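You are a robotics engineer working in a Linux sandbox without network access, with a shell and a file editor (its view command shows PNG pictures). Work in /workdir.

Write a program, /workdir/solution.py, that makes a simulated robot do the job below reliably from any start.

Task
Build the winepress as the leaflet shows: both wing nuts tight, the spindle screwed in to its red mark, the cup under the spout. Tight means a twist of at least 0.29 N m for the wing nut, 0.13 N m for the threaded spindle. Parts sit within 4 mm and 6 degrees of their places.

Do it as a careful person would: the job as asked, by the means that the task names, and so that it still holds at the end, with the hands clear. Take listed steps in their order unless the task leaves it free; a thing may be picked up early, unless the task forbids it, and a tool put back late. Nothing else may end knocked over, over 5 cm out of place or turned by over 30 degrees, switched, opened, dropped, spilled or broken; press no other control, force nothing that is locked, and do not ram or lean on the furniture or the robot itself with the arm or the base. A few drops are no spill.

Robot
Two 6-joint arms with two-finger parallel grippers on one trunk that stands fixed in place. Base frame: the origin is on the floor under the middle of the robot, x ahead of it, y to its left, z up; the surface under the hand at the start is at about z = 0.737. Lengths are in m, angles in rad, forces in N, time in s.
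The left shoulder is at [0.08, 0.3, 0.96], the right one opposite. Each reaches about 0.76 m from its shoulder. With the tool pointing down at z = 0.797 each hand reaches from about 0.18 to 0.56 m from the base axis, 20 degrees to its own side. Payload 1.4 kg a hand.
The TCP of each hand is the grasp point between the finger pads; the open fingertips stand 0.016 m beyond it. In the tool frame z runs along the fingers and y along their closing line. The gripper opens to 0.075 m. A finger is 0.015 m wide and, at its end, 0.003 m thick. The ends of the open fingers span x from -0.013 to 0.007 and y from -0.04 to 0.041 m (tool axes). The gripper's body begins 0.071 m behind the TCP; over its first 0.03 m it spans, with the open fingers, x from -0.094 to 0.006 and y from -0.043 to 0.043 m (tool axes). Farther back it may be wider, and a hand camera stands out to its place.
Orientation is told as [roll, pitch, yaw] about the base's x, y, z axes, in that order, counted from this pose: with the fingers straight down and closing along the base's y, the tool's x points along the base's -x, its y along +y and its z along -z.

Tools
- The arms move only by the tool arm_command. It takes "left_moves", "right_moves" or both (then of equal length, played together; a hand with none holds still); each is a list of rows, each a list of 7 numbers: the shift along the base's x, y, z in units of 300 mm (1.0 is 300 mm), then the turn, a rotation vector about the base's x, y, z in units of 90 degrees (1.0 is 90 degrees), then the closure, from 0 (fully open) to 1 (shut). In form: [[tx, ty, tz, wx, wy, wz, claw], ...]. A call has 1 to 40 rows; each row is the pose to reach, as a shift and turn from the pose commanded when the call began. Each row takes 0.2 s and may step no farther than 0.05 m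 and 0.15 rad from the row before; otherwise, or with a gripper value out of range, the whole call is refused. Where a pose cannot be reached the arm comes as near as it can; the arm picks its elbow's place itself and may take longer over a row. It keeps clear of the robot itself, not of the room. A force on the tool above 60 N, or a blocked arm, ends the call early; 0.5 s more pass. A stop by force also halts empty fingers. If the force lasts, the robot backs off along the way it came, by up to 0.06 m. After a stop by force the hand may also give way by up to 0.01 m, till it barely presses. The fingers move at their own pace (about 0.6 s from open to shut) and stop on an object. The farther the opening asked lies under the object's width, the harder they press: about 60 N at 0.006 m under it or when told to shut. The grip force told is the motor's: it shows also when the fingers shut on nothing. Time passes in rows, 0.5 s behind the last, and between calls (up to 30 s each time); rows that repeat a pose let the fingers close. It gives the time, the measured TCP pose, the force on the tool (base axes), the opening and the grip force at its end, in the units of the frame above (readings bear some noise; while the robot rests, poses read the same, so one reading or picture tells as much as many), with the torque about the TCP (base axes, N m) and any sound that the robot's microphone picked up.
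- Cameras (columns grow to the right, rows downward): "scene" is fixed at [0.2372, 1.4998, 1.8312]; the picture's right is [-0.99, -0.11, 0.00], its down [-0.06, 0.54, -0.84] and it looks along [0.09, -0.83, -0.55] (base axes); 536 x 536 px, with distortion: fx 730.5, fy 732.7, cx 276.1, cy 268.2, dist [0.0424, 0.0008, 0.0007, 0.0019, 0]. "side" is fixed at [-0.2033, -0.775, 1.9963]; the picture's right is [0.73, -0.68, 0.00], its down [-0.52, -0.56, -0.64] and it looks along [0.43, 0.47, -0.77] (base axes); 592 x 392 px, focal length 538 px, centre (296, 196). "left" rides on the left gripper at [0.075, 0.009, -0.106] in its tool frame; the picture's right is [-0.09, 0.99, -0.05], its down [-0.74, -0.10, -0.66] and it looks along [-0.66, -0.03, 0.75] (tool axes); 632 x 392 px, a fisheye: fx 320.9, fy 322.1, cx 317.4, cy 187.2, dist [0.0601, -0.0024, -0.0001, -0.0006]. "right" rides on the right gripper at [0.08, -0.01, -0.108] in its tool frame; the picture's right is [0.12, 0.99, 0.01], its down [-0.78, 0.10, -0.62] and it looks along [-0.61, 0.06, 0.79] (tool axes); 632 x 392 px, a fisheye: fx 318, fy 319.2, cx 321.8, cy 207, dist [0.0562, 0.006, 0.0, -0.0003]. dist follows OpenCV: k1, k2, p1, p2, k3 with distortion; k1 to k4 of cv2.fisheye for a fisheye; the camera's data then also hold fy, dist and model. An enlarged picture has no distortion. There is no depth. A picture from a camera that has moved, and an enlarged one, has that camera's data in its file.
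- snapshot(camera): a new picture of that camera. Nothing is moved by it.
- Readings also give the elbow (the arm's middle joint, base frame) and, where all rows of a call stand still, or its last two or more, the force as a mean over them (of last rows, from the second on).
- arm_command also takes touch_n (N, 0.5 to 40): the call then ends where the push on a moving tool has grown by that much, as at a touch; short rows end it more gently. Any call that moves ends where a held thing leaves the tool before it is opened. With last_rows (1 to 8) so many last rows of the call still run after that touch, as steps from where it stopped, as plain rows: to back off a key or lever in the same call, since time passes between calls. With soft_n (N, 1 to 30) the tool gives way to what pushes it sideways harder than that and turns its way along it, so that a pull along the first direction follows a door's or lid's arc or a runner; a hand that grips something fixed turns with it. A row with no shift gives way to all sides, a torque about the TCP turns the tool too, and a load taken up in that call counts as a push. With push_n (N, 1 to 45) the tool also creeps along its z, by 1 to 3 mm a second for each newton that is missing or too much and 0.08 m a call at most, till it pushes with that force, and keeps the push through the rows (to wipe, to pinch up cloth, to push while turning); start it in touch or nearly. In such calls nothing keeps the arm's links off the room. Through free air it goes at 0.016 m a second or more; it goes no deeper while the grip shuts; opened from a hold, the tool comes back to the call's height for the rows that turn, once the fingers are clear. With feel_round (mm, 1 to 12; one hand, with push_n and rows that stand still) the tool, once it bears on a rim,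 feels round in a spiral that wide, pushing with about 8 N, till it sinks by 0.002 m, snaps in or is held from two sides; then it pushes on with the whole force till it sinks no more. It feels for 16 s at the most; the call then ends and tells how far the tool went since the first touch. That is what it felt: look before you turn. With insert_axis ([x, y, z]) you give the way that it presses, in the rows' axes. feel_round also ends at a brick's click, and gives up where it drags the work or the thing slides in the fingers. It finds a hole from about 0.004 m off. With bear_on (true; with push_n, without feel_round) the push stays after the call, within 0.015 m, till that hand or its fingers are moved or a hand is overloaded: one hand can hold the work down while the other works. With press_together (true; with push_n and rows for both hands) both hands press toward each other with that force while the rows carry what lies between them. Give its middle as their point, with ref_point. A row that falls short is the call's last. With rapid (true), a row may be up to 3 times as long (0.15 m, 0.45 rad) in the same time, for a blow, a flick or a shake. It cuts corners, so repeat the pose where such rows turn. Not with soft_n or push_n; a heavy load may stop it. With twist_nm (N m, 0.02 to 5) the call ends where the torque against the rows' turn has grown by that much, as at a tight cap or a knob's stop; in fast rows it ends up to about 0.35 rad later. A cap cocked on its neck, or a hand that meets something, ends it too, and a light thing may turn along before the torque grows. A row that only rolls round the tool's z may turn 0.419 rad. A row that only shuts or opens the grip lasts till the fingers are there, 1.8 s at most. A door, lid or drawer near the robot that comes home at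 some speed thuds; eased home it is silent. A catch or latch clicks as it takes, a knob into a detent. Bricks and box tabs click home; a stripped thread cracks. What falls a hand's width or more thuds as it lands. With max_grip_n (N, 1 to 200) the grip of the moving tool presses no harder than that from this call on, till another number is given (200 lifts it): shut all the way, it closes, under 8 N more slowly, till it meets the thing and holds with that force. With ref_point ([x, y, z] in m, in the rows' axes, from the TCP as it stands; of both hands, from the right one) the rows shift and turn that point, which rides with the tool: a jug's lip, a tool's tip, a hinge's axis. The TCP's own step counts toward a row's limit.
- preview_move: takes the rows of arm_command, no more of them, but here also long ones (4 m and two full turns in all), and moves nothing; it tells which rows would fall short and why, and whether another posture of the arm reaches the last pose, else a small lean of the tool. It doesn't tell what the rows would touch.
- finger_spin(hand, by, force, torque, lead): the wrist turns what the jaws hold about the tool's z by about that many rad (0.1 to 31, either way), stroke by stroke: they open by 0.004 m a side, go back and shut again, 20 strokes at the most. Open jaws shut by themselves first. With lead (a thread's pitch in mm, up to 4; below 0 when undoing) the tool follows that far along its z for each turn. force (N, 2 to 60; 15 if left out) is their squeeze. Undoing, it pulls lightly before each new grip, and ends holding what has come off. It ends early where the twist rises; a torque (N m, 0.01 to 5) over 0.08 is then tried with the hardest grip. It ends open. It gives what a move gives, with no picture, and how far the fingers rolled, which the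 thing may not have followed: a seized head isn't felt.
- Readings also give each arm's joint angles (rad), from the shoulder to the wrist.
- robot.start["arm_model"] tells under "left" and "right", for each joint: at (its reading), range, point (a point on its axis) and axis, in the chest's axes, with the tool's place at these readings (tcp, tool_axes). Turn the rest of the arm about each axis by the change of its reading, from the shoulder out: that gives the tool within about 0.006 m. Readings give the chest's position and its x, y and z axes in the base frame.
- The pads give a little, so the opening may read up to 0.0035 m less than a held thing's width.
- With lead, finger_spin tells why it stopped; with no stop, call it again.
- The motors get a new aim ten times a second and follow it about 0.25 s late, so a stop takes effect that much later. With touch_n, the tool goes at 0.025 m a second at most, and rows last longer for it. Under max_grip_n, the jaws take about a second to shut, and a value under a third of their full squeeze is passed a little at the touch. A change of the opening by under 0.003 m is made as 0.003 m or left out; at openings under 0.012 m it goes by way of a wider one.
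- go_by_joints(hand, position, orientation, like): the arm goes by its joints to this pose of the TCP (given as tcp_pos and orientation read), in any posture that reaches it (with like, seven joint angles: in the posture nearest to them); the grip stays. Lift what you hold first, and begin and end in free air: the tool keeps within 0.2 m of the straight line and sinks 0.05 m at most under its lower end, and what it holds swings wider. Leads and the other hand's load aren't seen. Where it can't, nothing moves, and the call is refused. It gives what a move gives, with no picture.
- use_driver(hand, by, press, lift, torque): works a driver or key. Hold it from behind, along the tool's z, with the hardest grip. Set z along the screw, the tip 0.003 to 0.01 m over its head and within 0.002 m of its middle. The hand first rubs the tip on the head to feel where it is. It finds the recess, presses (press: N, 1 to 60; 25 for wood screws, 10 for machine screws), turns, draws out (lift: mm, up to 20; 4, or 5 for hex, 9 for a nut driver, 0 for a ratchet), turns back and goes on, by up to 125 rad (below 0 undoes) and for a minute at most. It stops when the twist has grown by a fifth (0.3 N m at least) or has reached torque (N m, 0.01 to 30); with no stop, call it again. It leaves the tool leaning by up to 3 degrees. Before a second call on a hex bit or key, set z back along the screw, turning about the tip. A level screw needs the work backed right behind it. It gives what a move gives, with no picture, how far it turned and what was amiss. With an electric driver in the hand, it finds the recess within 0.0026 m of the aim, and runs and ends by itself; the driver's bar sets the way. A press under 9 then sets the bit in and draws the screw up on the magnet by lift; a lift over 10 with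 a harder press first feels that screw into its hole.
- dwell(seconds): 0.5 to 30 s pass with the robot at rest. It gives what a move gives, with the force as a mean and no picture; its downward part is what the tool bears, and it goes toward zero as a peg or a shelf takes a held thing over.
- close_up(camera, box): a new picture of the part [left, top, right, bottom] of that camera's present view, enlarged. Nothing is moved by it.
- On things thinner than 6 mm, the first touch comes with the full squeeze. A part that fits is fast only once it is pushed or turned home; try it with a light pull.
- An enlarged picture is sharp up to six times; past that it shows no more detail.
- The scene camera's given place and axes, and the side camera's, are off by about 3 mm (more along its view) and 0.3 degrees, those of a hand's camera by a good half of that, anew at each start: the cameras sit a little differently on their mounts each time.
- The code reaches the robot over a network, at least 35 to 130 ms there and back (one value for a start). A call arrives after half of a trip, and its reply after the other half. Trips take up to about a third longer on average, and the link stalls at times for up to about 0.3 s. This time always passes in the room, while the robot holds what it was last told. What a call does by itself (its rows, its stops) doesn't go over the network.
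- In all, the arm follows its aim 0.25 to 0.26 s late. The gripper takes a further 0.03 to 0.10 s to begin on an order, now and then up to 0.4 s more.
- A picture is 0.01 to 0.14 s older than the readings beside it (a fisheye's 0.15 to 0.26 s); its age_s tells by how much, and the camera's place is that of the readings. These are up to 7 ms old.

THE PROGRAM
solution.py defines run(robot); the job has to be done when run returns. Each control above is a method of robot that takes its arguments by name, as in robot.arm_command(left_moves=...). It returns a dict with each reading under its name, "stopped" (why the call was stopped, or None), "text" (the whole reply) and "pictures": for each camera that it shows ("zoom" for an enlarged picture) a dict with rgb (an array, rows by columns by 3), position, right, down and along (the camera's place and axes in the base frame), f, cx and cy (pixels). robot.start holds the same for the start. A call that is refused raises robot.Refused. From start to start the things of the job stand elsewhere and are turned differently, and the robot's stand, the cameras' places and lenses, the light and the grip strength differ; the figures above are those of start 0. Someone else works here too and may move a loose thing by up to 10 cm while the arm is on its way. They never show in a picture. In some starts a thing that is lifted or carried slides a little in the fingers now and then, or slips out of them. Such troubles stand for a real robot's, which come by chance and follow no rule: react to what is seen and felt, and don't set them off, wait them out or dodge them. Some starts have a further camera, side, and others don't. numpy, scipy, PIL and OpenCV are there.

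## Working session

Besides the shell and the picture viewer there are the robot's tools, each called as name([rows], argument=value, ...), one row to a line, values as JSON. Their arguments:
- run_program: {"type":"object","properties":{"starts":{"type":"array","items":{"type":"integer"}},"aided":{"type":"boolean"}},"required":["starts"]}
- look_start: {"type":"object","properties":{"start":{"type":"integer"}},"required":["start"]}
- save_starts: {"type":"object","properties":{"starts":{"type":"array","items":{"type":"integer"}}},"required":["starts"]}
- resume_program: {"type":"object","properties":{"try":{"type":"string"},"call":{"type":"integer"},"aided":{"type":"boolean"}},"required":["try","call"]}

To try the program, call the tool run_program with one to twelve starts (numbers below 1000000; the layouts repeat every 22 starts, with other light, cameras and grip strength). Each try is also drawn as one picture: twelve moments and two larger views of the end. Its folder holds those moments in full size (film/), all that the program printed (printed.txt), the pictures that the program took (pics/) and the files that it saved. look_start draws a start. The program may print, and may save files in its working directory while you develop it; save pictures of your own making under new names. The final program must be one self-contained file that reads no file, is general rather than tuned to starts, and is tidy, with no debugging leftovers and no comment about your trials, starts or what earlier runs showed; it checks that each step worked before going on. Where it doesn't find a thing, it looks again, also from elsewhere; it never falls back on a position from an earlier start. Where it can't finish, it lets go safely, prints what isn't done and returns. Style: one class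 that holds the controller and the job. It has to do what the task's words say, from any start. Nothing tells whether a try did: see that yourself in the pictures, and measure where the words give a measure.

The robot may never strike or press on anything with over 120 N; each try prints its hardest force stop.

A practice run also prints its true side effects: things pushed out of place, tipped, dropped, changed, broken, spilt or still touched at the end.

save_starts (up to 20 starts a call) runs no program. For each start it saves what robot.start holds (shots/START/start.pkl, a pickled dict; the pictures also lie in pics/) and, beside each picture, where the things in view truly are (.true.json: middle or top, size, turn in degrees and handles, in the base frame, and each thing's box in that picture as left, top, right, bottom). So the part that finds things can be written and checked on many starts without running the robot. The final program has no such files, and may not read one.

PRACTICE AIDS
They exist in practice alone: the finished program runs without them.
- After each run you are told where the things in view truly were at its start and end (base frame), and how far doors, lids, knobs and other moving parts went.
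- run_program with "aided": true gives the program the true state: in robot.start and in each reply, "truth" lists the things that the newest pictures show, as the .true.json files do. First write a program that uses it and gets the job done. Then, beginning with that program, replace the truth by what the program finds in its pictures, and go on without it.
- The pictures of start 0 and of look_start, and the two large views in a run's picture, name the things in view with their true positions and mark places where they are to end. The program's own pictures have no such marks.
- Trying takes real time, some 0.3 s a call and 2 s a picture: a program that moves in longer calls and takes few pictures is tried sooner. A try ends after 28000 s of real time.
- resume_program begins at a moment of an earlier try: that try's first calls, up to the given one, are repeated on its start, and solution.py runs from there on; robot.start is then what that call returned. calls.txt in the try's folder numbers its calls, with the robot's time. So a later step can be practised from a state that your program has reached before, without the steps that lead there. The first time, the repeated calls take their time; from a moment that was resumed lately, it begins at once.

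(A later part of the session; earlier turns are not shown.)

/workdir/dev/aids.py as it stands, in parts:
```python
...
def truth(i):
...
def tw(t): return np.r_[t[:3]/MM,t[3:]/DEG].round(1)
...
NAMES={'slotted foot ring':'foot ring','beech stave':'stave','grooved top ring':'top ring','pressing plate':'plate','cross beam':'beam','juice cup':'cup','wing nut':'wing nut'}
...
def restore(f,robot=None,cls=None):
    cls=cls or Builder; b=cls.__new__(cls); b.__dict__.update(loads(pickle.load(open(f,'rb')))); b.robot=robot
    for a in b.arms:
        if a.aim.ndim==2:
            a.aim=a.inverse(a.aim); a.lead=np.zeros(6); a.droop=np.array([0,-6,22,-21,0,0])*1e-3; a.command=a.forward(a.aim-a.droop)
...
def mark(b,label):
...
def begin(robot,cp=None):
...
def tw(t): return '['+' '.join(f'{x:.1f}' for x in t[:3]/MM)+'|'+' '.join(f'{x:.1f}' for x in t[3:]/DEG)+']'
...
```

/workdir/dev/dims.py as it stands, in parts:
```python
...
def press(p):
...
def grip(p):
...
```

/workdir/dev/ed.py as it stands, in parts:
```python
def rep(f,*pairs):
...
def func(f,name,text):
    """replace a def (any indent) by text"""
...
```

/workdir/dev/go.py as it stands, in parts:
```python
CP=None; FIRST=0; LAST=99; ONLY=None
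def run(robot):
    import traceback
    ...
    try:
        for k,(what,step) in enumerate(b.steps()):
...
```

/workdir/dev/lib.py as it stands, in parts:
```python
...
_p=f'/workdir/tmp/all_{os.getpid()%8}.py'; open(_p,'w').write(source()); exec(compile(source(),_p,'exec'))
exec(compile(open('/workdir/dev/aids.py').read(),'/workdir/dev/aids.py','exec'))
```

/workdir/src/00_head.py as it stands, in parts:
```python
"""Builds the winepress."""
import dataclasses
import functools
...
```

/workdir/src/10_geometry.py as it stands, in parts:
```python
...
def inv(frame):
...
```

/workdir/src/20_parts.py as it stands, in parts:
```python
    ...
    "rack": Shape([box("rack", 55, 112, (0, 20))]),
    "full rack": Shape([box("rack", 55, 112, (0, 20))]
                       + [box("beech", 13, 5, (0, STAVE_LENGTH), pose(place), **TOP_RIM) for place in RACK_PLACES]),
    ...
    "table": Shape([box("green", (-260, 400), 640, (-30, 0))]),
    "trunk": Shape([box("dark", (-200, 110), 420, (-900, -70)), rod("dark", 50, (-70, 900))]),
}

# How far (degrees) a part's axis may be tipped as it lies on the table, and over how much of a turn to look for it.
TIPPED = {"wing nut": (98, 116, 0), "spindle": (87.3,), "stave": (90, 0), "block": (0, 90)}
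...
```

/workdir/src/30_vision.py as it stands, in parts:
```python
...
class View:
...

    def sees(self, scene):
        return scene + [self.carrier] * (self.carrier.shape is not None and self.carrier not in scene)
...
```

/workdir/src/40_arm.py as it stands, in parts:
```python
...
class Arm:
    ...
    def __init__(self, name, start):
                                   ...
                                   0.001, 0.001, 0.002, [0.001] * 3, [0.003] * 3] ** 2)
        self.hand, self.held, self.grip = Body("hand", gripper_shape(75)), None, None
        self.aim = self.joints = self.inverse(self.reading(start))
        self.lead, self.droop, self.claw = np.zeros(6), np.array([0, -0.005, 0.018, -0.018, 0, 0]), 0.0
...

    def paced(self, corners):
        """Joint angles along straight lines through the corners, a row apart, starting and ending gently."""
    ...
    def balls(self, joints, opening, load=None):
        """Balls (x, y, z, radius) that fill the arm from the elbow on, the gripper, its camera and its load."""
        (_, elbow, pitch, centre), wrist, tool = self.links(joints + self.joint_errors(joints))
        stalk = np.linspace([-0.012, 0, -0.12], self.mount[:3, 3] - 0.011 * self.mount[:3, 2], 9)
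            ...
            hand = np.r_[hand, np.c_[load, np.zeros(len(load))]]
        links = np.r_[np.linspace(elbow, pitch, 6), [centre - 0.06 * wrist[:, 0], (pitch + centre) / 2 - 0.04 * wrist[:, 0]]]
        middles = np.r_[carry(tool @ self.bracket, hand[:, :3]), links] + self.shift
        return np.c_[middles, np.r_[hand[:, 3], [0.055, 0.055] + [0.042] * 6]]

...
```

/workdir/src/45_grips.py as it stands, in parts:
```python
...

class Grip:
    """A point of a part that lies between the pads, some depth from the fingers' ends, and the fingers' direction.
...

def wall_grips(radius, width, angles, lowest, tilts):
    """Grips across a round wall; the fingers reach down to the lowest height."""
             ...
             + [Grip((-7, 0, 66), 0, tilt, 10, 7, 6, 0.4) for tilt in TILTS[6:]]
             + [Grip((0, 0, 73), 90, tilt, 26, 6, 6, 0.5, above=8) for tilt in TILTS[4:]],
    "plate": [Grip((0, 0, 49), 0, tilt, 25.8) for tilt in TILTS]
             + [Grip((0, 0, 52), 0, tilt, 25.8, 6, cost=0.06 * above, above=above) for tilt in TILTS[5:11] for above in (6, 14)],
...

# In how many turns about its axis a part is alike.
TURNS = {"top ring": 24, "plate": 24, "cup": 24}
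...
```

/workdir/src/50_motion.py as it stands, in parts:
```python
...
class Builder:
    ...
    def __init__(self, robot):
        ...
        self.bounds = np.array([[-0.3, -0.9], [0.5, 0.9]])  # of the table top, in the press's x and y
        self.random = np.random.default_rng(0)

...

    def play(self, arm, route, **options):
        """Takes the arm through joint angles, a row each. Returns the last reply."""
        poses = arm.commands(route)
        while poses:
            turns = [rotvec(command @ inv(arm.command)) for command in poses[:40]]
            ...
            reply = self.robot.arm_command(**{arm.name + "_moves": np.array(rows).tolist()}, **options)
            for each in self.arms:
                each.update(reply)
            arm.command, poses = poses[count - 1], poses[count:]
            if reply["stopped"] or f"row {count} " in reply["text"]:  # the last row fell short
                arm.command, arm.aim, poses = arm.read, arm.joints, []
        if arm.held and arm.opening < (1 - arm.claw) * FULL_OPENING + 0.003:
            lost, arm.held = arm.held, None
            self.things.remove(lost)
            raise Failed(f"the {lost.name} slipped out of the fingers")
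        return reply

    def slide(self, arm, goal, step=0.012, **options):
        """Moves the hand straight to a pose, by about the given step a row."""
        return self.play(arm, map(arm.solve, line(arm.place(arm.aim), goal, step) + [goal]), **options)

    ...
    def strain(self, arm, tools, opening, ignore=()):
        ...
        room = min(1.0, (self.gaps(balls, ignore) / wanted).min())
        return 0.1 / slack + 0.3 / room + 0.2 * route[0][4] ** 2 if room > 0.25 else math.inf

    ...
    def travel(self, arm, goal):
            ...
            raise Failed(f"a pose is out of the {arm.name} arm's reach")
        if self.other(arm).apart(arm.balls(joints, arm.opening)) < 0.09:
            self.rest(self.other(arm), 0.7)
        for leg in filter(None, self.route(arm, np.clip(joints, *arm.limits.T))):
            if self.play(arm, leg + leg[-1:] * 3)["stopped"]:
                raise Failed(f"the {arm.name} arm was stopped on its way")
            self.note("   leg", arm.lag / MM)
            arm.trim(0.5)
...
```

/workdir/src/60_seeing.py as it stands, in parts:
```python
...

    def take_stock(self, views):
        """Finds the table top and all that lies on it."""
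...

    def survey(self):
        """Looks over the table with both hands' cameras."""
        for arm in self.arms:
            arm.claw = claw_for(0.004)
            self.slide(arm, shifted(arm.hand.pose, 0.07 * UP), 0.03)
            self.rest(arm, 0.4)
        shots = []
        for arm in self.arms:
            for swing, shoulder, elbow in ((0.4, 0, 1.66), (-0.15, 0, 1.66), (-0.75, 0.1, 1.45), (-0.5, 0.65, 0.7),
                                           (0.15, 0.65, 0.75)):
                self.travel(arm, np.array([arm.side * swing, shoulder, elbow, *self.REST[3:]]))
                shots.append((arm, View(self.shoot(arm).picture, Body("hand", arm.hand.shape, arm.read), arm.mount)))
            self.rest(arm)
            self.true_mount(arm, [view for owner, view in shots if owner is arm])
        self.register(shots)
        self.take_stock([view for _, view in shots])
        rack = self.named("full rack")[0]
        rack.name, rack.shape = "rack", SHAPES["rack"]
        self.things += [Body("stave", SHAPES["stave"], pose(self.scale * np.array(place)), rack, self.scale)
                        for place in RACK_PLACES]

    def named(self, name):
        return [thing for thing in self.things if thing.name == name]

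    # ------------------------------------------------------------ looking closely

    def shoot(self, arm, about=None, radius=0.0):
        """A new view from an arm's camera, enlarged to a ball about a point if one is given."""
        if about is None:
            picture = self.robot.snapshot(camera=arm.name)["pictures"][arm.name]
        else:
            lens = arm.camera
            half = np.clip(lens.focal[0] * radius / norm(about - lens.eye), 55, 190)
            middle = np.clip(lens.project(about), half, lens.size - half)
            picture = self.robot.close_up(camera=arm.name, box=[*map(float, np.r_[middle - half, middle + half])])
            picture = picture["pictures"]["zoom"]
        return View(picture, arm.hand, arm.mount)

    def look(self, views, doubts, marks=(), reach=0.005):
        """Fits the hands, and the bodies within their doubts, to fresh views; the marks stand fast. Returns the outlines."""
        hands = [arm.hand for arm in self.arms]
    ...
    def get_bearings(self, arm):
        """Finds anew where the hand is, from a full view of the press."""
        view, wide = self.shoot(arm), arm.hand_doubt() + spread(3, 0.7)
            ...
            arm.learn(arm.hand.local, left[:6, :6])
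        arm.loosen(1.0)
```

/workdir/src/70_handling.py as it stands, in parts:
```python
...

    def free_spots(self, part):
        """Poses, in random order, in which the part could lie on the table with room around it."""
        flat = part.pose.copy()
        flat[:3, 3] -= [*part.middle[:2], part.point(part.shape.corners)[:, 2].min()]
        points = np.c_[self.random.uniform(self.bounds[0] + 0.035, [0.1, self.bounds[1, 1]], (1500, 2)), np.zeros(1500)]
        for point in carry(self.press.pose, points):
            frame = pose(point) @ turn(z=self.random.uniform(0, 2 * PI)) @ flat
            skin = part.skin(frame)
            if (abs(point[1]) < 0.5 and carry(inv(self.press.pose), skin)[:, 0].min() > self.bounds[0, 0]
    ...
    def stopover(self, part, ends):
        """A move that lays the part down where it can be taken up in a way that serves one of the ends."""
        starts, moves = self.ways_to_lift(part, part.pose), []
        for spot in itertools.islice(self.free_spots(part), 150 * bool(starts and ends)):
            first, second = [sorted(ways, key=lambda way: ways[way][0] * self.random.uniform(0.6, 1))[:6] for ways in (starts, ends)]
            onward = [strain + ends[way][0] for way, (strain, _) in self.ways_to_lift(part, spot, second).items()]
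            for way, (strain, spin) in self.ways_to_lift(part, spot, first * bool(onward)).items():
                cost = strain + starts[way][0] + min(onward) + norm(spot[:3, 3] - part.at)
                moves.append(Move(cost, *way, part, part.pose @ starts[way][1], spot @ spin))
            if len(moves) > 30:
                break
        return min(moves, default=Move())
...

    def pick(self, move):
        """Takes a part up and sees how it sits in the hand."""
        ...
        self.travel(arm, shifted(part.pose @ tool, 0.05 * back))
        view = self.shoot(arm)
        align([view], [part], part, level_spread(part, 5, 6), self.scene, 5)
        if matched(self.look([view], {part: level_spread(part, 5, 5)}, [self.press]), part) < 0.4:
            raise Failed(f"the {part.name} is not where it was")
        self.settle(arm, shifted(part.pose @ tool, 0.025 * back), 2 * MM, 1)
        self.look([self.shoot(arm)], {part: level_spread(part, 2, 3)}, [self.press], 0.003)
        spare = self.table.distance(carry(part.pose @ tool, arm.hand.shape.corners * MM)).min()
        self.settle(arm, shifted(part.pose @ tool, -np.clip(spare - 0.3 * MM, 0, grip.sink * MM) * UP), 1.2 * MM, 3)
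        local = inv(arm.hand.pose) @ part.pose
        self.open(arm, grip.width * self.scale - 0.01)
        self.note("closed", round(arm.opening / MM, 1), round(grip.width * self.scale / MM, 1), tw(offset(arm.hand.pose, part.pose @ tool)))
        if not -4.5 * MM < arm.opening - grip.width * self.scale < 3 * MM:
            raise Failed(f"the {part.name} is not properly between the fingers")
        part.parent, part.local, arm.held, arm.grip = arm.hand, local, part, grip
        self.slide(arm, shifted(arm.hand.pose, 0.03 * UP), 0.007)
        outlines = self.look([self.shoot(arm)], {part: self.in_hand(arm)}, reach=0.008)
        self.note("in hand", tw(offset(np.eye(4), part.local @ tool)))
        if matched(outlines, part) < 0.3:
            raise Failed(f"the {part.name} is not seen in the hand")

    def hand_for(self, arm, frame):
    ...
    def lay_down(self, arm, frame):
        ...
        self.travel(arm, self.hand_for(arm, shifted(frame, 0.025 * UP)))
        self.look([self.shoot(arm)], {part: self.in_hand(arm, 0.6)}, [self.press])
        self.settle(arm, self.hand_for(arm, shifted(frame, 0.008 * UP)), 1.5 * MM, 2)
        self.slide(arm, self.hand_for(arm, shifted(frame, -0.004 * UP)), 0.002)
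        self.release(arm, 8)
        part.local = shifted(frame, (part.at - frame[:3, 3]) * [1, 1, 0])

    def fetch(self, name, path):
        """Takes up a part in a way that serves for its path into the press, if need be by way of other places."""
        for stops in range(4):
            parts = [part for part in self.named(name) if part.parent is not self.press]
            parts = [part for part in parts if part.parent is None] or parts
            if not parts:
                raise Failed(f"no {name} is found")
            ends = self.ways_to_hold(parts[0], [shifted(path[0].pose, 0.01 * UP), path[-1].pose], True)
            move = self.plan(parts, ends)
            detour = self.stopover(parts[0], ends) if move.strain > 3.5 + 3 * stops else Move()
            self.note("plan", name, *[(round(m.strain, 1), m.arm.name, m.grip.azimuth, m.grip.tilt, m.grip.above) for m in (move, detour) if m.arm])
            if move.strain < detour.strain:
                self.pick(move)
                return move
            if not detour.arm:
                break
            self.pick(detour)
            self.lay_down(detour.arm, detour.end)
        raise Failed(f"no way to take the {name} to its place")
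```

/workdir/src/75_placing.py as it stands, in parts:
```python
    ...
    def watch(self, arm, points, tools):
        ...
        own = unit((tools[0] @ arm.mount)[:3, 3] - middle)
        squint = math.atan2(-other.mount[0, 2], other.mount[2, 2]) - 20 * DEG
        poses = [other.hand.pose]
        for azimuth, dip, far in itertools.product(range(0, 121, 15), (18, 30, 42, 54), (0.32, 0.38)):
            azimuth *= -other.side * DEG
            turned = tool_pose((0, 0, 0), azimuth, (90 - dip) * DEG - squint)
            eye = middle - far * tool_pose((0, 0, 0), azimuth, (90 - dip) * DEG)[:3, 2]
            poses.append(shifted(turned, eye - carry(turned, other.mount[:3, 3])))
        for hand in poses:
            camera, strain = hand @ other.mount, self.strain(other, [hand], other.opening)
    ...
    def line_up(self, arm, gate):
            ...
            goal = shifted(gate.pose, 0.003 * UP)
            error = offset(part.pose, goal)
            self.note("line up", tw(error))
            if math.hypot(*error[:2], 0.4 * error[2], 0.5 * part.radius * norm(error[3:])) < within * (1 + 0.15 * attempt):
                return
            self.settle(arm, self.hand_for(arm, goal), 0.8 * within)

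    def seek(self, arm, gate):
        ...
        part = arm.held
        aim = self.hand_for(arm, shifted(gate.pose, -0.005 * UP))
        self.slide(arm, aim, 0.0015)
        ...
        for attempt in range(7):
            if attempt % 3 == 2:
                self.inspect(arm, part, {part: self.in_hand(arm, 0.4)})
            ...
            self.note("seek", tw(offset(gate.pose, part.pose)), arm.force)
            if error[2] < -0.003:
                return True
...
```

View /workdir/tmp/m1.png

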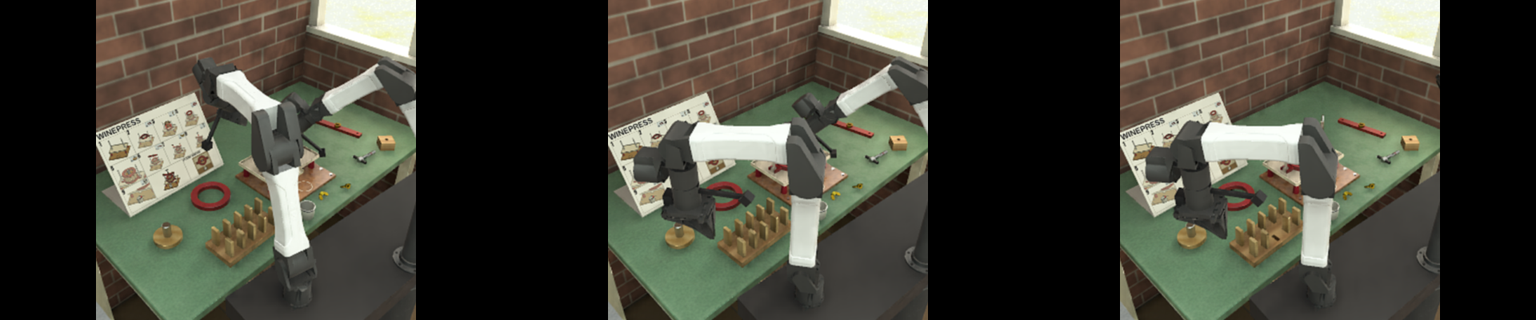

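```bash
cd /workdir
cat > tmp/e.py <<'EOF'
exec(open('/workdir/dev/ed.py').read())
rep('src/20_parts.py','''    "trunk": Shape([box("dark", (-200, 110), 420, (-900, -70)), rod("dark", 50, (-70, 900))]),
''','''    "trunk": Shape([box("dark", (-200, 178), 450, (-900, -97)), rod("dark", 50, (-110, 900), pose((-50, 0, 0)))]
                   + [rod("dark", 68, (-110, 50), pose((60, y, 0))) for y in (300, -300)]),
''')
rep('src/40_arm.py','''        (_, elbow, pitch, centre), wrist, tool''','''        (shoulder, elbow, pitch, centre), wrist, tool''',
'''        links = np.r_[np.linspace(elbow, pitch, 6), [centre - 0.06 * wrist[:, 0], (pitch + centre) / 2 - 0.04 * wrist[:, 0]]]
''','''        links = np.r_[np.linspace(elbow, pitch, 6), np.linspace(shoulder, elbow, 6)[3:5],
                      [centre - 0.06 * wrist[:, 0], (pitch + centre) / 2 - 0.04 * wrist[:, 0]]]
''','[0.042] * 6','[0.042] * 8','fill the arm from the elbow on,','fill the arm,')
rep('src/50_motion.py','''Takes the arm through joint angles, a row each. Returns the last reply.''','Takes the arm through joint angles, a row each.',
'def play(self, arm, route, **options):','def play(self, arm, route):',', **options)\n            for each',')\n            for each',
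'''        poses = arm.commands(route)
        while poses:''','''        poses, stopped = arm.commands(route), False
        while poses and not stopped:''',
'''            if reply["stopped"] or f"row {count} " in reply["text"]:  # the last row fell short
                arm.command, arm.aim, poses = arm.read, arm.joints, []
''','''            stopped = reply["stopped"] or "out of reach" in reply["text"]
        if stopped:
            arm.command, arm.aim = arm.read, arm.joints
''','''fingers")
        return reply
''','''fingers")
        if stopped:
            raise Failed(f"the {arm.name} arm was stopped on its way")
''','step=0.012, **options):','step=0.012):','''        return self.play(arm, map(arm.solve, line(arm.place(arm.aim), goal, step) + [goal]), **options)''','''        self.play(arm, map(arm.solve, line(arm.place(arm.aim), goal, step) + [goal]))''',
'''            if self.play(arm, leg + leg[-1:] * 3)["stopped"]:
                raise Failed(f"the {arm.name} arm was stopped on its way")
''','''            self.play(arm, leg + leg[-1:] * 3)
''','arm.opening)) < 0.09:','arm.opening)) < 0.07:',
'''0.2 * route[0][4] ** 2 if room''','''0.2 * (route[0][0] ** 2 + route[0][4] ** 2) if room''')
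rep('src/75_placing.py','shifted(gate.pose, -0.005 * UP))','shifted(gate.pose, -0.0065 * UP))','attempt % 3 == 2','attempt % 2','error[2] < -0.003:','error[2] < -0.004:',
'''            error = offset(part.pose, goal)
            self.note("line up", tw(error))
''','''            error = offset(part.pose, goal)
            self.note("line up", tw(error))
            if norm(error[3:]) > 0.5:
                raise Failed(f"the {part.name} has turned in the fingers")
''')
rep('src/70_handling.py','''        view = self.shoot(arm)
        align([view], [part], part, level_spread(part, 5, 6), self.scene, 5)
        if matched(self.look([view], {part: level_spread(part, 5, 5)}, [self.press]), part) < 0.4:
            raise Failed(f"the {part.name} is not where it was")
        self.settle(arm, shifted(part.pose @ tool, 0.025 * back), 2 * MM, 1)
        self.look([self.shoot(arm)], {part: level_spread(part, 2, 3)}, [self.press], 0.003)
''','''        self.sight(arm, part, 5)
        self.settle(arm, shifted(part.pose @ tool, 0.025 * back), 2 * MM, 1)
        self.sight(arm, part, 2.5)
''','''    def pick(self, move):''','''    def sight(self, arm, part, doubt):
        """Finds a part, or the rack that it stands in, within some millimetres of where it was last seen."""
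        view, base = self.shoot(arm), part.parent or part
        group = [base] + [thing for thing in self.things if thing.parent is base]
        doubts = {part: spread(0.3, 1.5), base: level_spread(base, doubt, doubt / len(group) ** 0.5)}
        if doubt > 3:
            align([view], group, base, doubts[base], self.scene, 5)
        marks = [self.press] + [thing for thing in group if thing not in doubts]
        if matched(self.look([view], doubts, marks, doubt * MM), part) < 0.35:
            self.misses.append((part.name, part.middle))
            raise Failed(f"the {part.name} is not where it was")

    def pick(self, move):''')
rep('src/50_motion.py','''        self.random = np''','''        self.misses = []  # names and places of parts that were not there at a closer look
        self.random = np''')
EOF
python3 tmp/e.py; cat > tmp/a.py <<'EOF'
exec(open('/workdir/dev/lib.py').read())
for i in range(14):
    b=restore(f'/workdir/state/survey{i}.pkl'); o=[]
    for p in b.named('wing nut')+b.named('spindle')+b.named('foot ring')+b.named('top ring')+b.named('cup'):
        a=min(b.arms,key=lambda a:norm(a.base-p.at)); d=(p.middle-a.base)[:2]; ax=p.pose[:3,0 if 'ring' in p.name else 2]
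        o.append(f"{p.name[:3]} {norm(d):.2f}"+(f"/{wrap(heading(ax)-heading(d))/DEG:.0f}" if p.name[0] in 'wsf' else ''))
    print(i,*o)
for i in range(14,20):
    print(i,[(NAMES[t['name']][:3],round(min(math.hypot(t['centre'][0]-.06,t['centre'][1]-y) for y in(.3,-.3)),2)) for t in truth(i) if 'stave' not in t['name']])
EOF
python3 tmp/a.py
```

```text
0 win 0.33/-175 win 0.34/116 spi 0.33/35 foo 0.55/-80 top 0.46 cup 0.63
1 win 0.42/-23 win 0.47/168 spi 0.32/52 foo 0.70/-9 top 0.63 cup 0.39
2 win 0.42/159 win 0.42/-168 spi 0.65/21 foo 0.68/-43 top 0.67 cup 0.39
3 win 0.42/-169 win 0.64/133 spi 0.46/88 foo 0.58/51 top 0.70 cup 0.53
4 win 0.57/150 win 0.40/-150 spi 0.42/126 foo 0.73/48 top 0.57 cup 0.36
5 win 0.28/0 win 0.35/163 spi 0.32/-166 foo 0.59/-66 top 0.52 cup 0.33
6 win 0.36/98 win 0.38/-94 spi 0.64/-23 foo 0.69/47 top 0.55 cup 0.42
7 win 0.37/-144 win 0.34/-125 spi 0.47/-170 foo 0.66/-79 top 0.60 cup 0.40
8 win 0.44/162 win 0.41/159 spi 0.42/143 foo 0.69/-91 top 0.66 cup 0.43
9 win 0.38/-88 win 0.61/39 spi 0.31/167 foo 0.73/-46 top 0.53 cup 0.39
10 win 0.46/-99 win 0.49/-44 spi 0.35/27 foo 0.70/8 top 0.67 cup 0.42
11 win 0.28/-31 win 0.34/154 spi 0.35/109 foo 0.62/11 top 0.54 cup 0.39
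12 win 0.53/102 win 0.21/24 spi 0.36/-61 foo 0.48/-23 top 0.61 cup 0.25
13 win 0.26/-122 win 0.31/-153 spi 0.40/28 foo 0.60/36 top 0.55 cup 0.38
14 [('foo', 0.68), ('top', 0.63), ('pla', 0.57), ('bea', 0.34), ('cup', 0.37), ('win', 0.24)]
15 [('foo', 0.56), ('top', 0.63), ('pla', 0.57), ('bea', 0.66), ('cup', 0.39), ('win', 0.52)]
16 [('foo', 0.6), ('top', 0.59), ('pla', 0.63), ('bea', 0.43), ('cup', 0.31), ('win', 0.31)]
17 [('foo', 0.58), ('top', 0.56), ('pla', 0.48), ('bea', 0.43), ('cup', 0.68), ('win', 0.39)]
18 [('foo', 0.55), ('top', 0.66), ('pla', 0.54), ('bea', 0.54), ('cup', 0.48), ('win', 0.37)]
19 [('foo', 0.61), ('top', 0.53), ('pla', 0.46), ('bea', 0.54), ('cup', 0.37), ('win', 0.47)]
```

```bash
cd /workdir && cat > tmp/e.py <<'EOF'
exec(open('/workdir/dev/ed.py').read())
t=open('src/45_grips.py').read()
i,j=t.index('class Grip'),t.index('def wall_grips')
t=t[:i]+'''@dataclasses.dataclass(eq=False)
class Grip:
    """A point of a part that lies between the pads, and the direction of the fingers."""
    at: tuple
    azimuth: float
    tilt: float
    width: float
    depth: float = 8  # of the point, from the fingers' ends
    spare: float = 8  # room on each side while the jaws are open
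    cost: float = 0
    sink: float = 0  # so much deeper the fingers go where the table leaves room
    above: float = 0  # so far above its seat the part is let go
    rough: np.ndarray = None  # for a grip in which the part may turn: the level frame in which the direction counts

    def tool(self, scale):
        """The hand's pose in the part's frame."""
        frame = pose(np.array(self.at) * scale, self.rough)
        return frame @ tool_pose((0, 0, 0), self.azimuth * DEG, self.tilt * DEG) @ pose((self.depth - 16) * MM * UP)

    def opening(self, scale, spare=None):
        return min(self.width * scale + 2 * (spare or self.spare) * MM, FULL_OPENING)


'''+t[j:]
t=t.replace('''above=8) for tilt in TILTS[4:]],''','''above=8) for tilt in TILTS[4:]]
             + [Grip((0, 0, 65), 90, tilt, 26, 0, 6, 0.7, sink=5) for tilt in range(54, 100, 8)],''')
t=t.replace('''# In how many turns''','''# For moving a part about the table: a point of it, its width there, and the azimuths in which the fingers meet it squarely.
ROUGH = {"wing nut": [((0, 0, 14.5), 41.6, (0, 90, 180, 270))],
         "spindle": [((0, 0, 62), 24, (90, 270)), ((20, 0, HANDLE_Z), 20, (0, 180)), ((-20, 0, HANDLE_Z), 20, (0, 180))],
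         "stave": [((0, 0, 37.5), 40, (70, 110, 250, 290))]}


def rough_grips(part):
    """Grips from all sides on a part as it lies now."""
    level = (inv(part.pose) @ turn(z=heading(part.pose[:3, 0])))[:3, :3]
    return [Grip(at, azimuth + skew, tilt, width, 0, cost=0.4 + abs(skew) / 20, sink=8, rough=level)
            for at, width, azimuths in ROUGH.get(part.name, []) for azimuth in azimuths
            for skew in (0, -22, 22) for tilt in (0, 18, 32, 40, 46)]


# In how many turns''')
open('src/45_grips.py','w').write(t)

rep('src/70_handling.py','''        starts, moves = self.ways_to_lift(part, part.pose), []
        for spot in itertools.islice(self.free_spots(part), 150 * bool(starts and ends)):
''','''        starts = self.ways_to_lift(part, part.pose, list(itertools.product(self.arms, GRIPS[part.name] + rough_grips(part))))
        moves, serving = [], 0
        for spot in itertools.islice(self.free_spots(part, part.pose), 200 * bool(starts and ends)):
''','''self.ways_to_lift(part, spot, first * bool(onward)).items():
                cost = strain + starts[way][0] + min(onward) + norm(spot[:3, 3] - part.at)
                moves.append(Move(cost, *way, part, part.pose @ starts[way][1], spot @ spin))
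            if len(moves) > 30:
''','''self.ways_to_lift(part, spot, first * bool(onward or not serving)).items():
                cost = strain + starts[way][0] + min(onward, default=20) + norm(spot[:3, 3] - part.at)
                moves.append(Move(cost, *way, part, part.pose @ starts[way][1], spot @ spin))
                serving += bool(onward)
            if serving > 30:
''','where it can be taken up in a way that serves one of the ends.','elsewhere; at best where it can be taken up in one of the ways of the ends.',
'''    def free_spots(self, part):
        """Poses, in random order, in which the part could lie on the table with room around it."""
        flat = part.pose.copy()
        flat[:3, 3] -= [*part.middle[:2], part.point(part.shape.corners)[:, 2].min()]
''','''    def free_spots(self, part, like):
        """Poses, in random order, in which the part could lie on the table as it does in the given one, or a stave stand."""
        tipped = math.atan2(like[2, 1], like[2, 2]) / DEG
        tipped = math.copysign(min(TIPPED.get(part.name, [0]), key=lambda angle: abs(angle - abs(tipped))), tipped)
''','''            frame = pose(point) @ turn(z=self.random.uniform(0, 2 * PI)) @ flat
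''','''            flat = lying(part.name, tipped * (part.name != "stave" or self.random.random() < 0.5), self.scale)
            frame = pose(point) @ turn(z=self.random.uniform(0, 2 * PI)) @ flat
''','''            self.misses.append((part.name, part.middle))
''','''            self.misses.append((part.name, part.middle))
            part.attach(None)
''','''        self.open(arm, grip.width * self.scale - 0.01)
''','''        exact = grip.rough is None
        self.open(arm, exact * grip.width * self.scale - 0.01)
''','''        if not -4.5 * MM < arm.opening - grip.width * self.scale < 3 * MM:''','''        if arm.opening < 3 * MM or exact and not -4.5 * MM < arm.opening - grip.width * self.scale < 3 * MM:''',
'''        outlines = self.look([self.shoot(arm)], {part: self.in_hand(arm)}, reach=0.008)
        self.note("in hand", tw(offset(np.eye(4), part.local @ tool)))
        if matched(outlines, part) < 0.3:
            raise Failed(f"the {part.name} is not seen in the hand")
''','''        if exact and matched(self.look([self.shoot(arm)], {part: self.in_hand(arm)}, reach=0.008), part) < 0.3:
            raise Failed(f"the {part.name} is not seen in the hand")
        self.note("in hand", tw(offset(np.eye(4), part.local @ tool)))
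''','''        part.parent, part.local, arm.held, arm.grip = arm.hand, local, part, grip
''','''        part.parent, part.local, arm.held, arm.grip, arm.lay = arm.hand, local, part, grip, move.start
''','''        self.look([self.shoot(arm)], {part: self.in_hand(arm, 0.6)}, [self.press])
''','''        self.look([self.shoot(arm)], {part: self.in_hand(arm, 0.6)} if arm.grip.rough is None else {}, [self.press])
''','''        part.local = shifted(frame, (part.at - frame[:3, 3]) * [1, 1, 0])
''','''        part.local = shifted(frame, (part.at - frame[:3, 3]) * [1, 1, 0])

    def draw_near(self, ring):
        """Hooks the fingertips into a ring that cannot be gripped where it lies, and draws it toward the robot."""
        moves = []
        for arm, tilt, aside, slant in itertools.product(self.arms, (36, 42, 48, 54), (-0.3, 0, 0.3), np.linspace(-0.8, 0.8, 9)):
            azimuth = heading(ring.at - arm.base)
            way = -rot((azimuth + slant) * UP)[:, 0]
            tip = ring.point(ring.shape.high * UP) + 36 * self.scale * way + 0.003 * UP
            tool = tool_pose(tip, azimuth + aside, tilt * DEG) @ pose(-0.016 * UP)
            skin = np.vstack([ring.skin(shifted(ring.pose, far * way)) for far in (0.025, 0.05)])
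            room = self.gaps(np.c_[skin, 0 * skin[:, 0]], [ring, self.table]).min()
            strain = self.strain(arm, [shifted(tool, far * way - 0.008 * UP) for far in (0, 0.05)], 0, [ring])
            moves.append(Move(strain + 2 * abs(slant) - 150 * min(room, 0.015), arm, start=tool, end=shifted(tool, 0.055 * way)))
        move = min(moves)
        if move.strain == math.inf:
            raise Failed(f"the {ring.name} is out of reach")
        self.open(move.arm, 0)
        self.travel(move.arm, shifted(move.start @ pose(-0.02 * UP), 0.02 * UP))
        self.sight(move.arm, ring, 5)
        self.settle(move.arm, move.start, 2 * MM, 2)
        for tool, height in ((move.start, -0.011), (move.end, -0.011), (move.end, 0.02)):
            self.slide(move.arm, shifted(tool, height * UP), 0.005)
        ring.local = shifted(ring.local, 0.9 * (move.end - move.start)[:3, 3])
''')
func('src/70_handling.py','fetch','''
    def fetch(self, name, path):
        """Takes up a part in a way that serves for its path into the press, if need be by way of other places."""
        parts = [part for part in self.named(name) if part.parent is not self.press]
        parts = [part for part in parts if part.parent is None] or parts
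        if not parts:
            raise Failed(f"no {name} is found")
        ends = self.ways_to_hold(parts[0], [shifted(path[0].pose, 0.01 * UP), path[-1].pose], True)
        if name in THREADS:
            parts = [self.look_closer(self.plan(parts, ends).part or parts[0])]
        for stops in range(5):
            move = self.plan(parts, ends)
            detour = Move()
            if move.strain > 3.5 + 3 * stops:
                detour = next((each for each in (self.stopover(part, ends) for part in parts) if each.arm), detour)
            self.note("plan", name, *[f"{m.strain:.1f} {m.arm.name} {m.grip.azimuth} {m.grip.tilt} {m.grip.above};" if m.arm else "-;" for m in (move, detour)])
            if move < detour:
                self.pick(move)
                return move
            if detour.arm:
                self.pick(detour)
                self.lay_down(detour.arm, detour.end)
            elif ends and "ring" in name:
                self.draw_near(parts[0])
            else:
                break
            parts = [self.look_closer(detour.part or parts[0])]
        raise Failed(f"no way to take the {name} to its place")
''')
rep('src/40_arm.py','''        self.hand, self.held, self.grip = Body("hand", gripper_shape(75)), None, None
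''','''        self.hand = Body("hand", gripper_shape(75))
        self.held = self.grip = self.lay = None  # the part in the hand, how it is held and how it lay before
''','''    def paced(self''','''    def stance(self, point, azimuth, dip, far):
        """The hand's pose in which the camera sees a point, clear of the fingers, in this direction and at this distance."""
        squint = math.atan2(-self.mount[0, 2], self.mount[2, 2]) - 20 * DEG
        turned = tool_pose((0, 0, 0), azimuth, PI / 2 - dip - squint)
        eye = point - far * tool_pose((0, 0, 0), azimuth, PI / 2 - dip)[:3, 2]
        return shifted(turned, eye - carry(turned, self.mount[:3, 3]))

    def paced(self''')
rep('src/75_placing.py','''        squint = math.atan2(-other.mount[0, 2], other.mount[2, 2]) - 20 * DEG
        poses = [other.hand.pose]
        for azimuth, dip, far in itertools.product(range(0, 121, 15), (18, 30, 42, 54), (0.32, 0.38)):
            azimuth *= -other.side * DEG
            turned = tool_pose((0, 0, 0), azimuth, (90 - dip) * DEG - squint)
            eye = middle - far * tool_pose((0, 0, 0), azimuth, (90 - dip) * DEG)[:3, 2]
            poses.append(shifted(turned, eye - carry(turned, other.mount[:3, 3])))
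''','''        poses = [other.hand.pose] + [other.stance(middle, -other.side * azimuth * DEG, dip * DEG, far)
                                     for azimuth in range(0, 121, 15) for dip in (18, 30, 42, 54) for far in (0.32, 0.38)]
''')
func('src/60_seeing.py','find','''
    def find(self, name, views, chart, known=()):
        """Looks for a part in poses known from before and in the open cells of a chart; adds it to the things."""
        guesses = [guess for tipped in TIPPED.get(name, [0]) for guess in chart.guesses(name, tipped, self.scale, 6)]
        best, found, scores = 0.55, None, []
        for guess in [*known, *[guess for _, guess in sorted(guesses, key=lambda guess: -guess[0])[:8]]]:
            part = Body(name, SHAPES[name], guess, scale=self.scale)
            if best > 1.3 and norm(part.middle - found.middle) > 0.015:
                continue
            near, scene = self.best_views(views, part), self.scene + [part]
            score = align(near, [part], part, level_spread(part, 5, min(25, 0.6 / part.radius)), scene, 5)
            if score > max(0.3, best - 0.7) and all(norm(part.middle - twin.middle) > 0.012 for twin in self.named(name)):
                score += matched(fit([(view, part) for view in near], [part], [level_spread(part, 4, 8)], scene, 0.005)[0])
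                score -= 0.2 * sum(missed == name and norm(place - part.middle) < 0.02 for missed, place in self.misses)
                scores.append((score, part.middle))
                if score > best:
                    best, found = score, part
        if found:
            self.note(name, round(best, 2), round(max([s for s, at in scores if norm(at - found.middle) > 0.03] + [0]), 2), found.middle.round(3).tolist(), end="; ")
            self.things.append(found)
            chart.erase(chart.under(found, 0.008))
        return found
''')
func('src/60_seeing.py','take_stock','''
    def find_fixtures(self, views):
        """Finds the table top, the leaflet and the rack with its staves."""
        top = carry(inv(self.press.pose), Chart(views, self.table.at[2], self.things).top())[:, :2]
        (front, right), (back, left) = np.percentile(top, [0.2, 99.8], axis=0)
        self.bounds = np.array([[front, min(right, -left)], [back, max(left, -right)]])
        self.table.shape = Shape([box("green", *self.bounds.T / MM, (-30, 0))])
        chart = self.chart(views)
        rack = self.find("full rack", views, chart)
        if not rack:
            raise Failed("the rack was not found")
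        rack.name, rack.shape = "rack", SHAPES["rack"]
        self.things += [Body("stave", SHAPES["stave"], pose(self.scale * np.array(place)), rack, self.scale)
                        for place in RACK_PLACES]

    def take_stock(self, views):
        """Finds anew all that lies loose on the table."""
        loose = [thing for thing in self.things if thing.parent is None and thing.name not in ("press", "rack", "leaflet")]
        self.things = [thing for thing in self.things if thing not in loose]
        for names in (("leaflet", "foot ring", "top ring", "beam", "plate"), ("block", "cup", "stave", "wing nut", "spindle")):
            chart = self.chart(views)
            for name in names:
                for _ in range(COUNTS.get(name, 1) - len(self.named(name))):
                    self.find(name, views, chart, [thing.pose for thing in loose if thing.name == name])
''')
func('src/60_seeing.py','survey','''
    def survey(self):
        """Looks over the table with both hands' cameras, each time from somewhat other places."""
        first, shots = not self.named("rack"), []
        for arm in self.arms:
            self.rest(arm, 0.4)
            self.open(arm, 0.004)
        for arm in self.arms:
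            for posture in ((0.4, 0, 1.66), (-0.15, 0, 1.66), (-0.75, 0.1, 1.45), (-0.5, 0.65, 0.7), (0.15, 0.65, 0.75)):
                swing, shoulder, elbow = posture + self.random.uniform(-0.1, 0.1, 3) * [2, 1, 1] * bool(self.surveys)
                joints = np.array([arm.side * swing, shoulder, elbow, *self.REST[3:]])
                if first or self.gaps(arm.balls(joints, arm.opening)).min() > 0.025:
                    self.travel(arm, joints)
                    view = self.shoot(arm) if first else self.get_bearings(arm)
                    shots.append((arm, view.kept(arm.read if first else arm.hand.pose)))
            self.rest(arm)
            if not self.surveys:
                self.true_mount(arm, [view for owner, view in shots if owner is arm])
        self.surveys += 1
        if first:
            self.register(shots)
            self.find_fixtures([view for _, view in shots])
        self.take_stock([view for _, view in shots])

    def look_closer(self, part):
        """Finds a loose part anew, about where it is thought to be, in views from nearby; returns it."""
        arm, views = min(self.arms, key=lambda arm: norm(arm.base - part.middle)), []
        for aside in (-0.4, 0.4):
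            hands = [arm.stance(part.middle, heading(part.middle - arm.base) + aside, dip * DEG, far)
                     for dip in (35, 45, 55, 65, 75) for far in (0.22, 0.26, 0.3, 0.36)]
            self.travel(arm, min(hands, key=lambda hand: self.strain(arm, [hand], arm.opening) + 5 * norm(hand[:3, 3] - part.middle)))
            views.append(self.get_bearings(arm).kept(arm.hand.pose))
        self.things.remove(part)
        chart = self.chart(views)
        chart.open &= norm(chart.places - part.middle, axis=-1) < 0.13
        found = self.find(part.name, views, chart, [part.pose], 0.9)
        if not found:
            self.misses.append((part.name, part.middle))
            raise Failed(f"the {part.name} is not seen from nearby")
        return found
''')
rep('src/60_seeing.py','known=()):','known=(), best=0.55):','best, found, scores = 0.55, None, []','found, scores = None, []','''        arm.loosen(1.0)
''','''        arm.loosen(1.0)
        return view
''','from a full view of the press.','from a full view of the press; returns the view.')
rep('src/30_vision.py','''    def sees(self''','''    def kept(self, frame):
        """The same view, with its hand fixed at the pose."""
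        return View(self.picture, Body("hand", self.carrier.shape, frame), self.mount)

    def sees(self''')
rep('src/20_parts.py','# How far (degrees) a part','COUNTS = {"stave": 10, "wing nut": 2}\n\n# How far (degrees) a part')
rep('src/50_motion.py','        self.misses = []','        self.surveys = 0\n        self.misses = []')
t=open('src/90_job.py').read()
open('src/90_job.py','w').write(t+'''
    def withdraw(self):
        """Lays down what a hand holds, and takes both hands clear."""
        for arm in sorted(self.arms, key=lambda arm: arm.hand.at[2]):
            if arm.held:
                ways = ((spot, self.ways_to_lift(arm.held, spot, [(arm, arm.grip)])) for spot in self.free_spots(arm.held, arm.lay))
                moves = (Move(strain + 3 * norm(spot[:3, 3] - arm.held.at), end=spot @ spin)
                         for spot, way in ways for strain, spin in way.values())
                move = min(itertools.islice(moves, 30), default=None)
                if not move:
                    raise Failed(f"no room to lay the {arm.held.name} down")
                self.lay_down(arm, move.end)
            elif arm.opening > (1 - arm.claw) * FULL_OPENING + 0.002:
                self.open(arm, arm.opening + 0.014)
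            self.rest(arm, 0.4)

    def build(self):
        """Takes the steps in their order; after a setback it withdraws, looks over the table and tries again."""
        steps, setbacks = self.steps() + [("take the hands clear", self.withdraw)], 0
        while steps and setbacks < 8:
            what, step = steps[0]
            try:
                if setbacks:
                    self.withdraw()
                    self.survey()
                if not (setbacks and step == self.survey):
                    step()
                self.note("DONE", what)
                steps, setbacks = steps[1:], 0
            except (Failed, self.robot.Refused) as trouble:
                print(f"Trying to {what}: {trouble}.")
                setbacks += 1
        if steps:
            with contextlib.suppress(Failed, self.robot.Refused):
                self.withdraw()
            print("Not done: " + ", ".join(what for what, _ in steps) + ".")


def run(robot):
    Builder(robot).build()
''')
rep('src/00_head.py','import dataclasses','import contextlib\nimport dataclasses')
rep('dev/aids.py',"b.robot=robot\n","b.robot=robot\n    for k,v in dict(misses=[],surveys=1).items(): b.__dict__.setdefault(k,v)\n")
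EOF
python3 tmp/e.py
cat > dev/go.py <<'EOF'
CP=None; FIRST=0; LAST=99; ONLY=None; MAXFAIL=3
class Enough(BaseException): pass
def run(robot):
    import traceback, builtins
    b=begin(robot,CP); out=sys.stdout; sys.stdout=open('log.txt','w'); t0=time.time(); fails=[]; last=['']
    steps=[s for k,s in enumerate(b.steps()) if ((k in ONLY) if ONLY else FIRST<=k<=LAST)]
    Builder.steps=lambda s: steps
    def pr(*a,**k):
        k['flush']=True
        if a and a[0]=='DONE': last[0]=a[1]; return mark(b,f'{a[1]} real {time.time()-t0:.0f}')
        builtins.print(*a,**k)
        if a and str(a[0]).startswith('Trying'):
            fails.append(f'@{b.robot.n} '+a[0][10:]); mark(b,'FAIL')
            if len(fails)>=MAXFAIL: raise Enough
    globals()['print']=pr
    try: b.build()
    except Enough: pass
    except Exception as e:
        traceback.print_exc(file=sys.stdout); mark(b,'CRASH'); fails.append('CRASH '+repr(e))
    sys.stdout=out; print('last:',last[0],*fails,'real',round(time.time()-t0))
EOF
cat > dev/p1.py <<'EOF'
exec(open('/workdir/dev/lib.py').read())
def world(i):
    b=restore(f'/workdir/state/survey{i}.pkl'); s=b.scale
    for rack in b.named('full rack'):
        rack.name='rack'; rack.shape=SHAPES['rack']; b.things+=[Body('stave',SHAPES['stave'],pose(s*np.array(p)),rack,s) for p in RACK_PLACES]
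    return b
def main(i):
    b=world(i); P=b.press; t=time.time(); out=[]
    Builder.note=lambda *a,**k:None
    def pick(m):
        g=m.grip; out.append(f"{m.arm.name[0]}{g.tilt}{'^%d'%g.above if g.above else ''}{'~' if g.rough is not None else ''}"+(f":{m.strain:.0f}" if m.strain>3 else '')); m.part.parent=None; m.part.local=m.start; b.cur=m.part
    def lay(arm,f): b.cur.local=f; out[-1]+='>'
    def put(arm,path): b.cur.local=path[-1].pose; b.cur.attach(P)
    def tighten(part,seat):
        a,tilt,lo,hi=b.sweep(part,seat); out.append(f'({a.name[0]}{tilt},{(hi-lo)/DEG:.0f})'); part.local=seat.local
    b.pick,b.lay_down,b.put,b.tighten,b.look_closer=pick,lay,put,tighten,lambda p:p
    b.travel=b.slide=b.settle=b.open=lambda *a:None
    b.sight=lambda *a: out.append('drag')
    for what,step in b.steps()[1:]:
        if 'stave' not in what or what.endswith(' 1'): out.append(what.split()[-1][:3].upper() if 'stave' not in what else 'ST')
        try: step()
        except Failed as e:
            out.append('!!'+str(e)[:14])
            if 'cup' not in what: break
    print(i,' '.join(out),f'{time.time()-t:.0f}s',flush=True)
if 'p1' in sys.argv[0]:
    for i in map(int,sys.argv[1:]): main(i)
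EOF
bash tmp/both.sh dev/p1.py "0 1 2 3 4 5 6" "7 8 9 10 11 12 13"; python3 dev/build.py dev/go.py LAST=0
```

```text
0 RIN r38 ST r48 r32 r64^8 l15:21> l15:5> l76:4 l0:21> l15:21> l32:5> l76:3 l48 r58 l43 l38^8 r64^8 RIN l43 PLA l38 BEA r48 NUT r0~:22> r120:21> r112:21> r80 (l70,130) NUT r96 (r62,130) SPI r86 (r62,130) CUP !!no way to take 18s
1 RIN drag r43:3> r48 ST r58 r64^8 l58^8 l76:3 l76:4 l48 l58 l43^8 l48 l53 RIN l43 PLA l48^6 BEA r53 NUT l144> l88 (l70,125) NUT r18~:3> r96 (r70,130) SPI r86 (l78,120) CUP l43 10s
2 RIN l48 ST r53 r58^8 r64^8 r76:4 l15:5> l76:4 l48 l58 l48^8 l48 l48 RIN r48 PLA l48^6 BEA r43 NUT r72 (l78,130) NUT r0~:3> r88 (r62,130) SPI r134> r86 (r70,130) CUP r43 9s
3 RIN l38:22> l38:21> l38:21> l43:21> l43:21> !!no way to take 8s
4 RIN !!the foot ring 1s
5 RIN l38:3> l32 ST l64 l58^8 l43^8 l76:3 l76:4 l48 l48 r64 l32 l32 RIN r43 PLA l32 BEA r43 NUT r72 (l62,130) NUT r96 (r62,130) SPI r0~> r86 (l70,130) CUP r43 9s
6 RIN r48 ST r58 r64^8 r64^8 l15:4> r76 l15:4> l76 l64 l58 l53 l38^8 l48 RIN l48 PLA l48^14:3 BEA r53 NUT r64 (l78,130) NUT r120:3> r88 (r70,130) SPI l126> l78 (r78,130) CUP r43 7s
7 RIN r43:22> r43:21> r48 ST l38 l43^8 l32 l15:4> l76:3 l25:5> l76 l48 l48 l32 l25 l25 RIN l38 PLA l25 BEA l48 NUT l96 (l62,130) NUT r32~:3> r88 (r78,130) SPI r18~> r86 (l62,130) CUP l38 12s
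8 RIN r48 ST l53 l48^8 r64^8 l15:5> l76:3 l15:4> l76 l48 l48 l43 l48^8 l38 RIN l48 PLA l43^6 BEA r53 NUT r18~:22> r144:5> l96 (l62,130) NUT r18~:3> r64 (r78,130) SPI r18~> r78 (l78,120) CUP r43 11s
9 RIN !!the foot ring 1s
10 RIN l53:5> l53 ST l58 l25:3> r64^8 l64^8 l76 l25:4> r76 l48 l58 r70 l53 l38^8 RIN r43 PLA l48^14:3 BEA r48 NUT l72 (l78,130) NUT r112> r80 (r78,130) SPI r86 (l86,130) CUP r43 8s
11 RIN r43> r43 ST r43 r32 r64^8 r43:7> r76:5 l0:5> l76:3 r48 l48 l43 l38^8 r64^8 RIN l48 PLA l43^14 BEA r48 NUT l96 (l70,130) NUT r112> r88 (r62,130) SPI r70 (r62,130) CUP r38 11s
12 RIN l43 ST l38 l32^8 l25 l48^8:4 r53^8 l43^8 l-30 l25 l0 l25^8 RIN r43 PLA l32 BEA r38 NUT r88:4 (l62,130) NUT r0~:3> r72 (r54,130) SPI r86 (r54,130) CUP r-15 10s
13 RIN r43 ST r48 l32 r25 l0:5> l76:4 l0:5> l76:4 l48 l48 l0 l32 l25 RIN l38 PLA l32 BEA r48 NUT r64 (l62,130) NUT r18~:3> r80 (r62,130) SPI r86 (r62,130) CUP r43 10s
2034 lines
```

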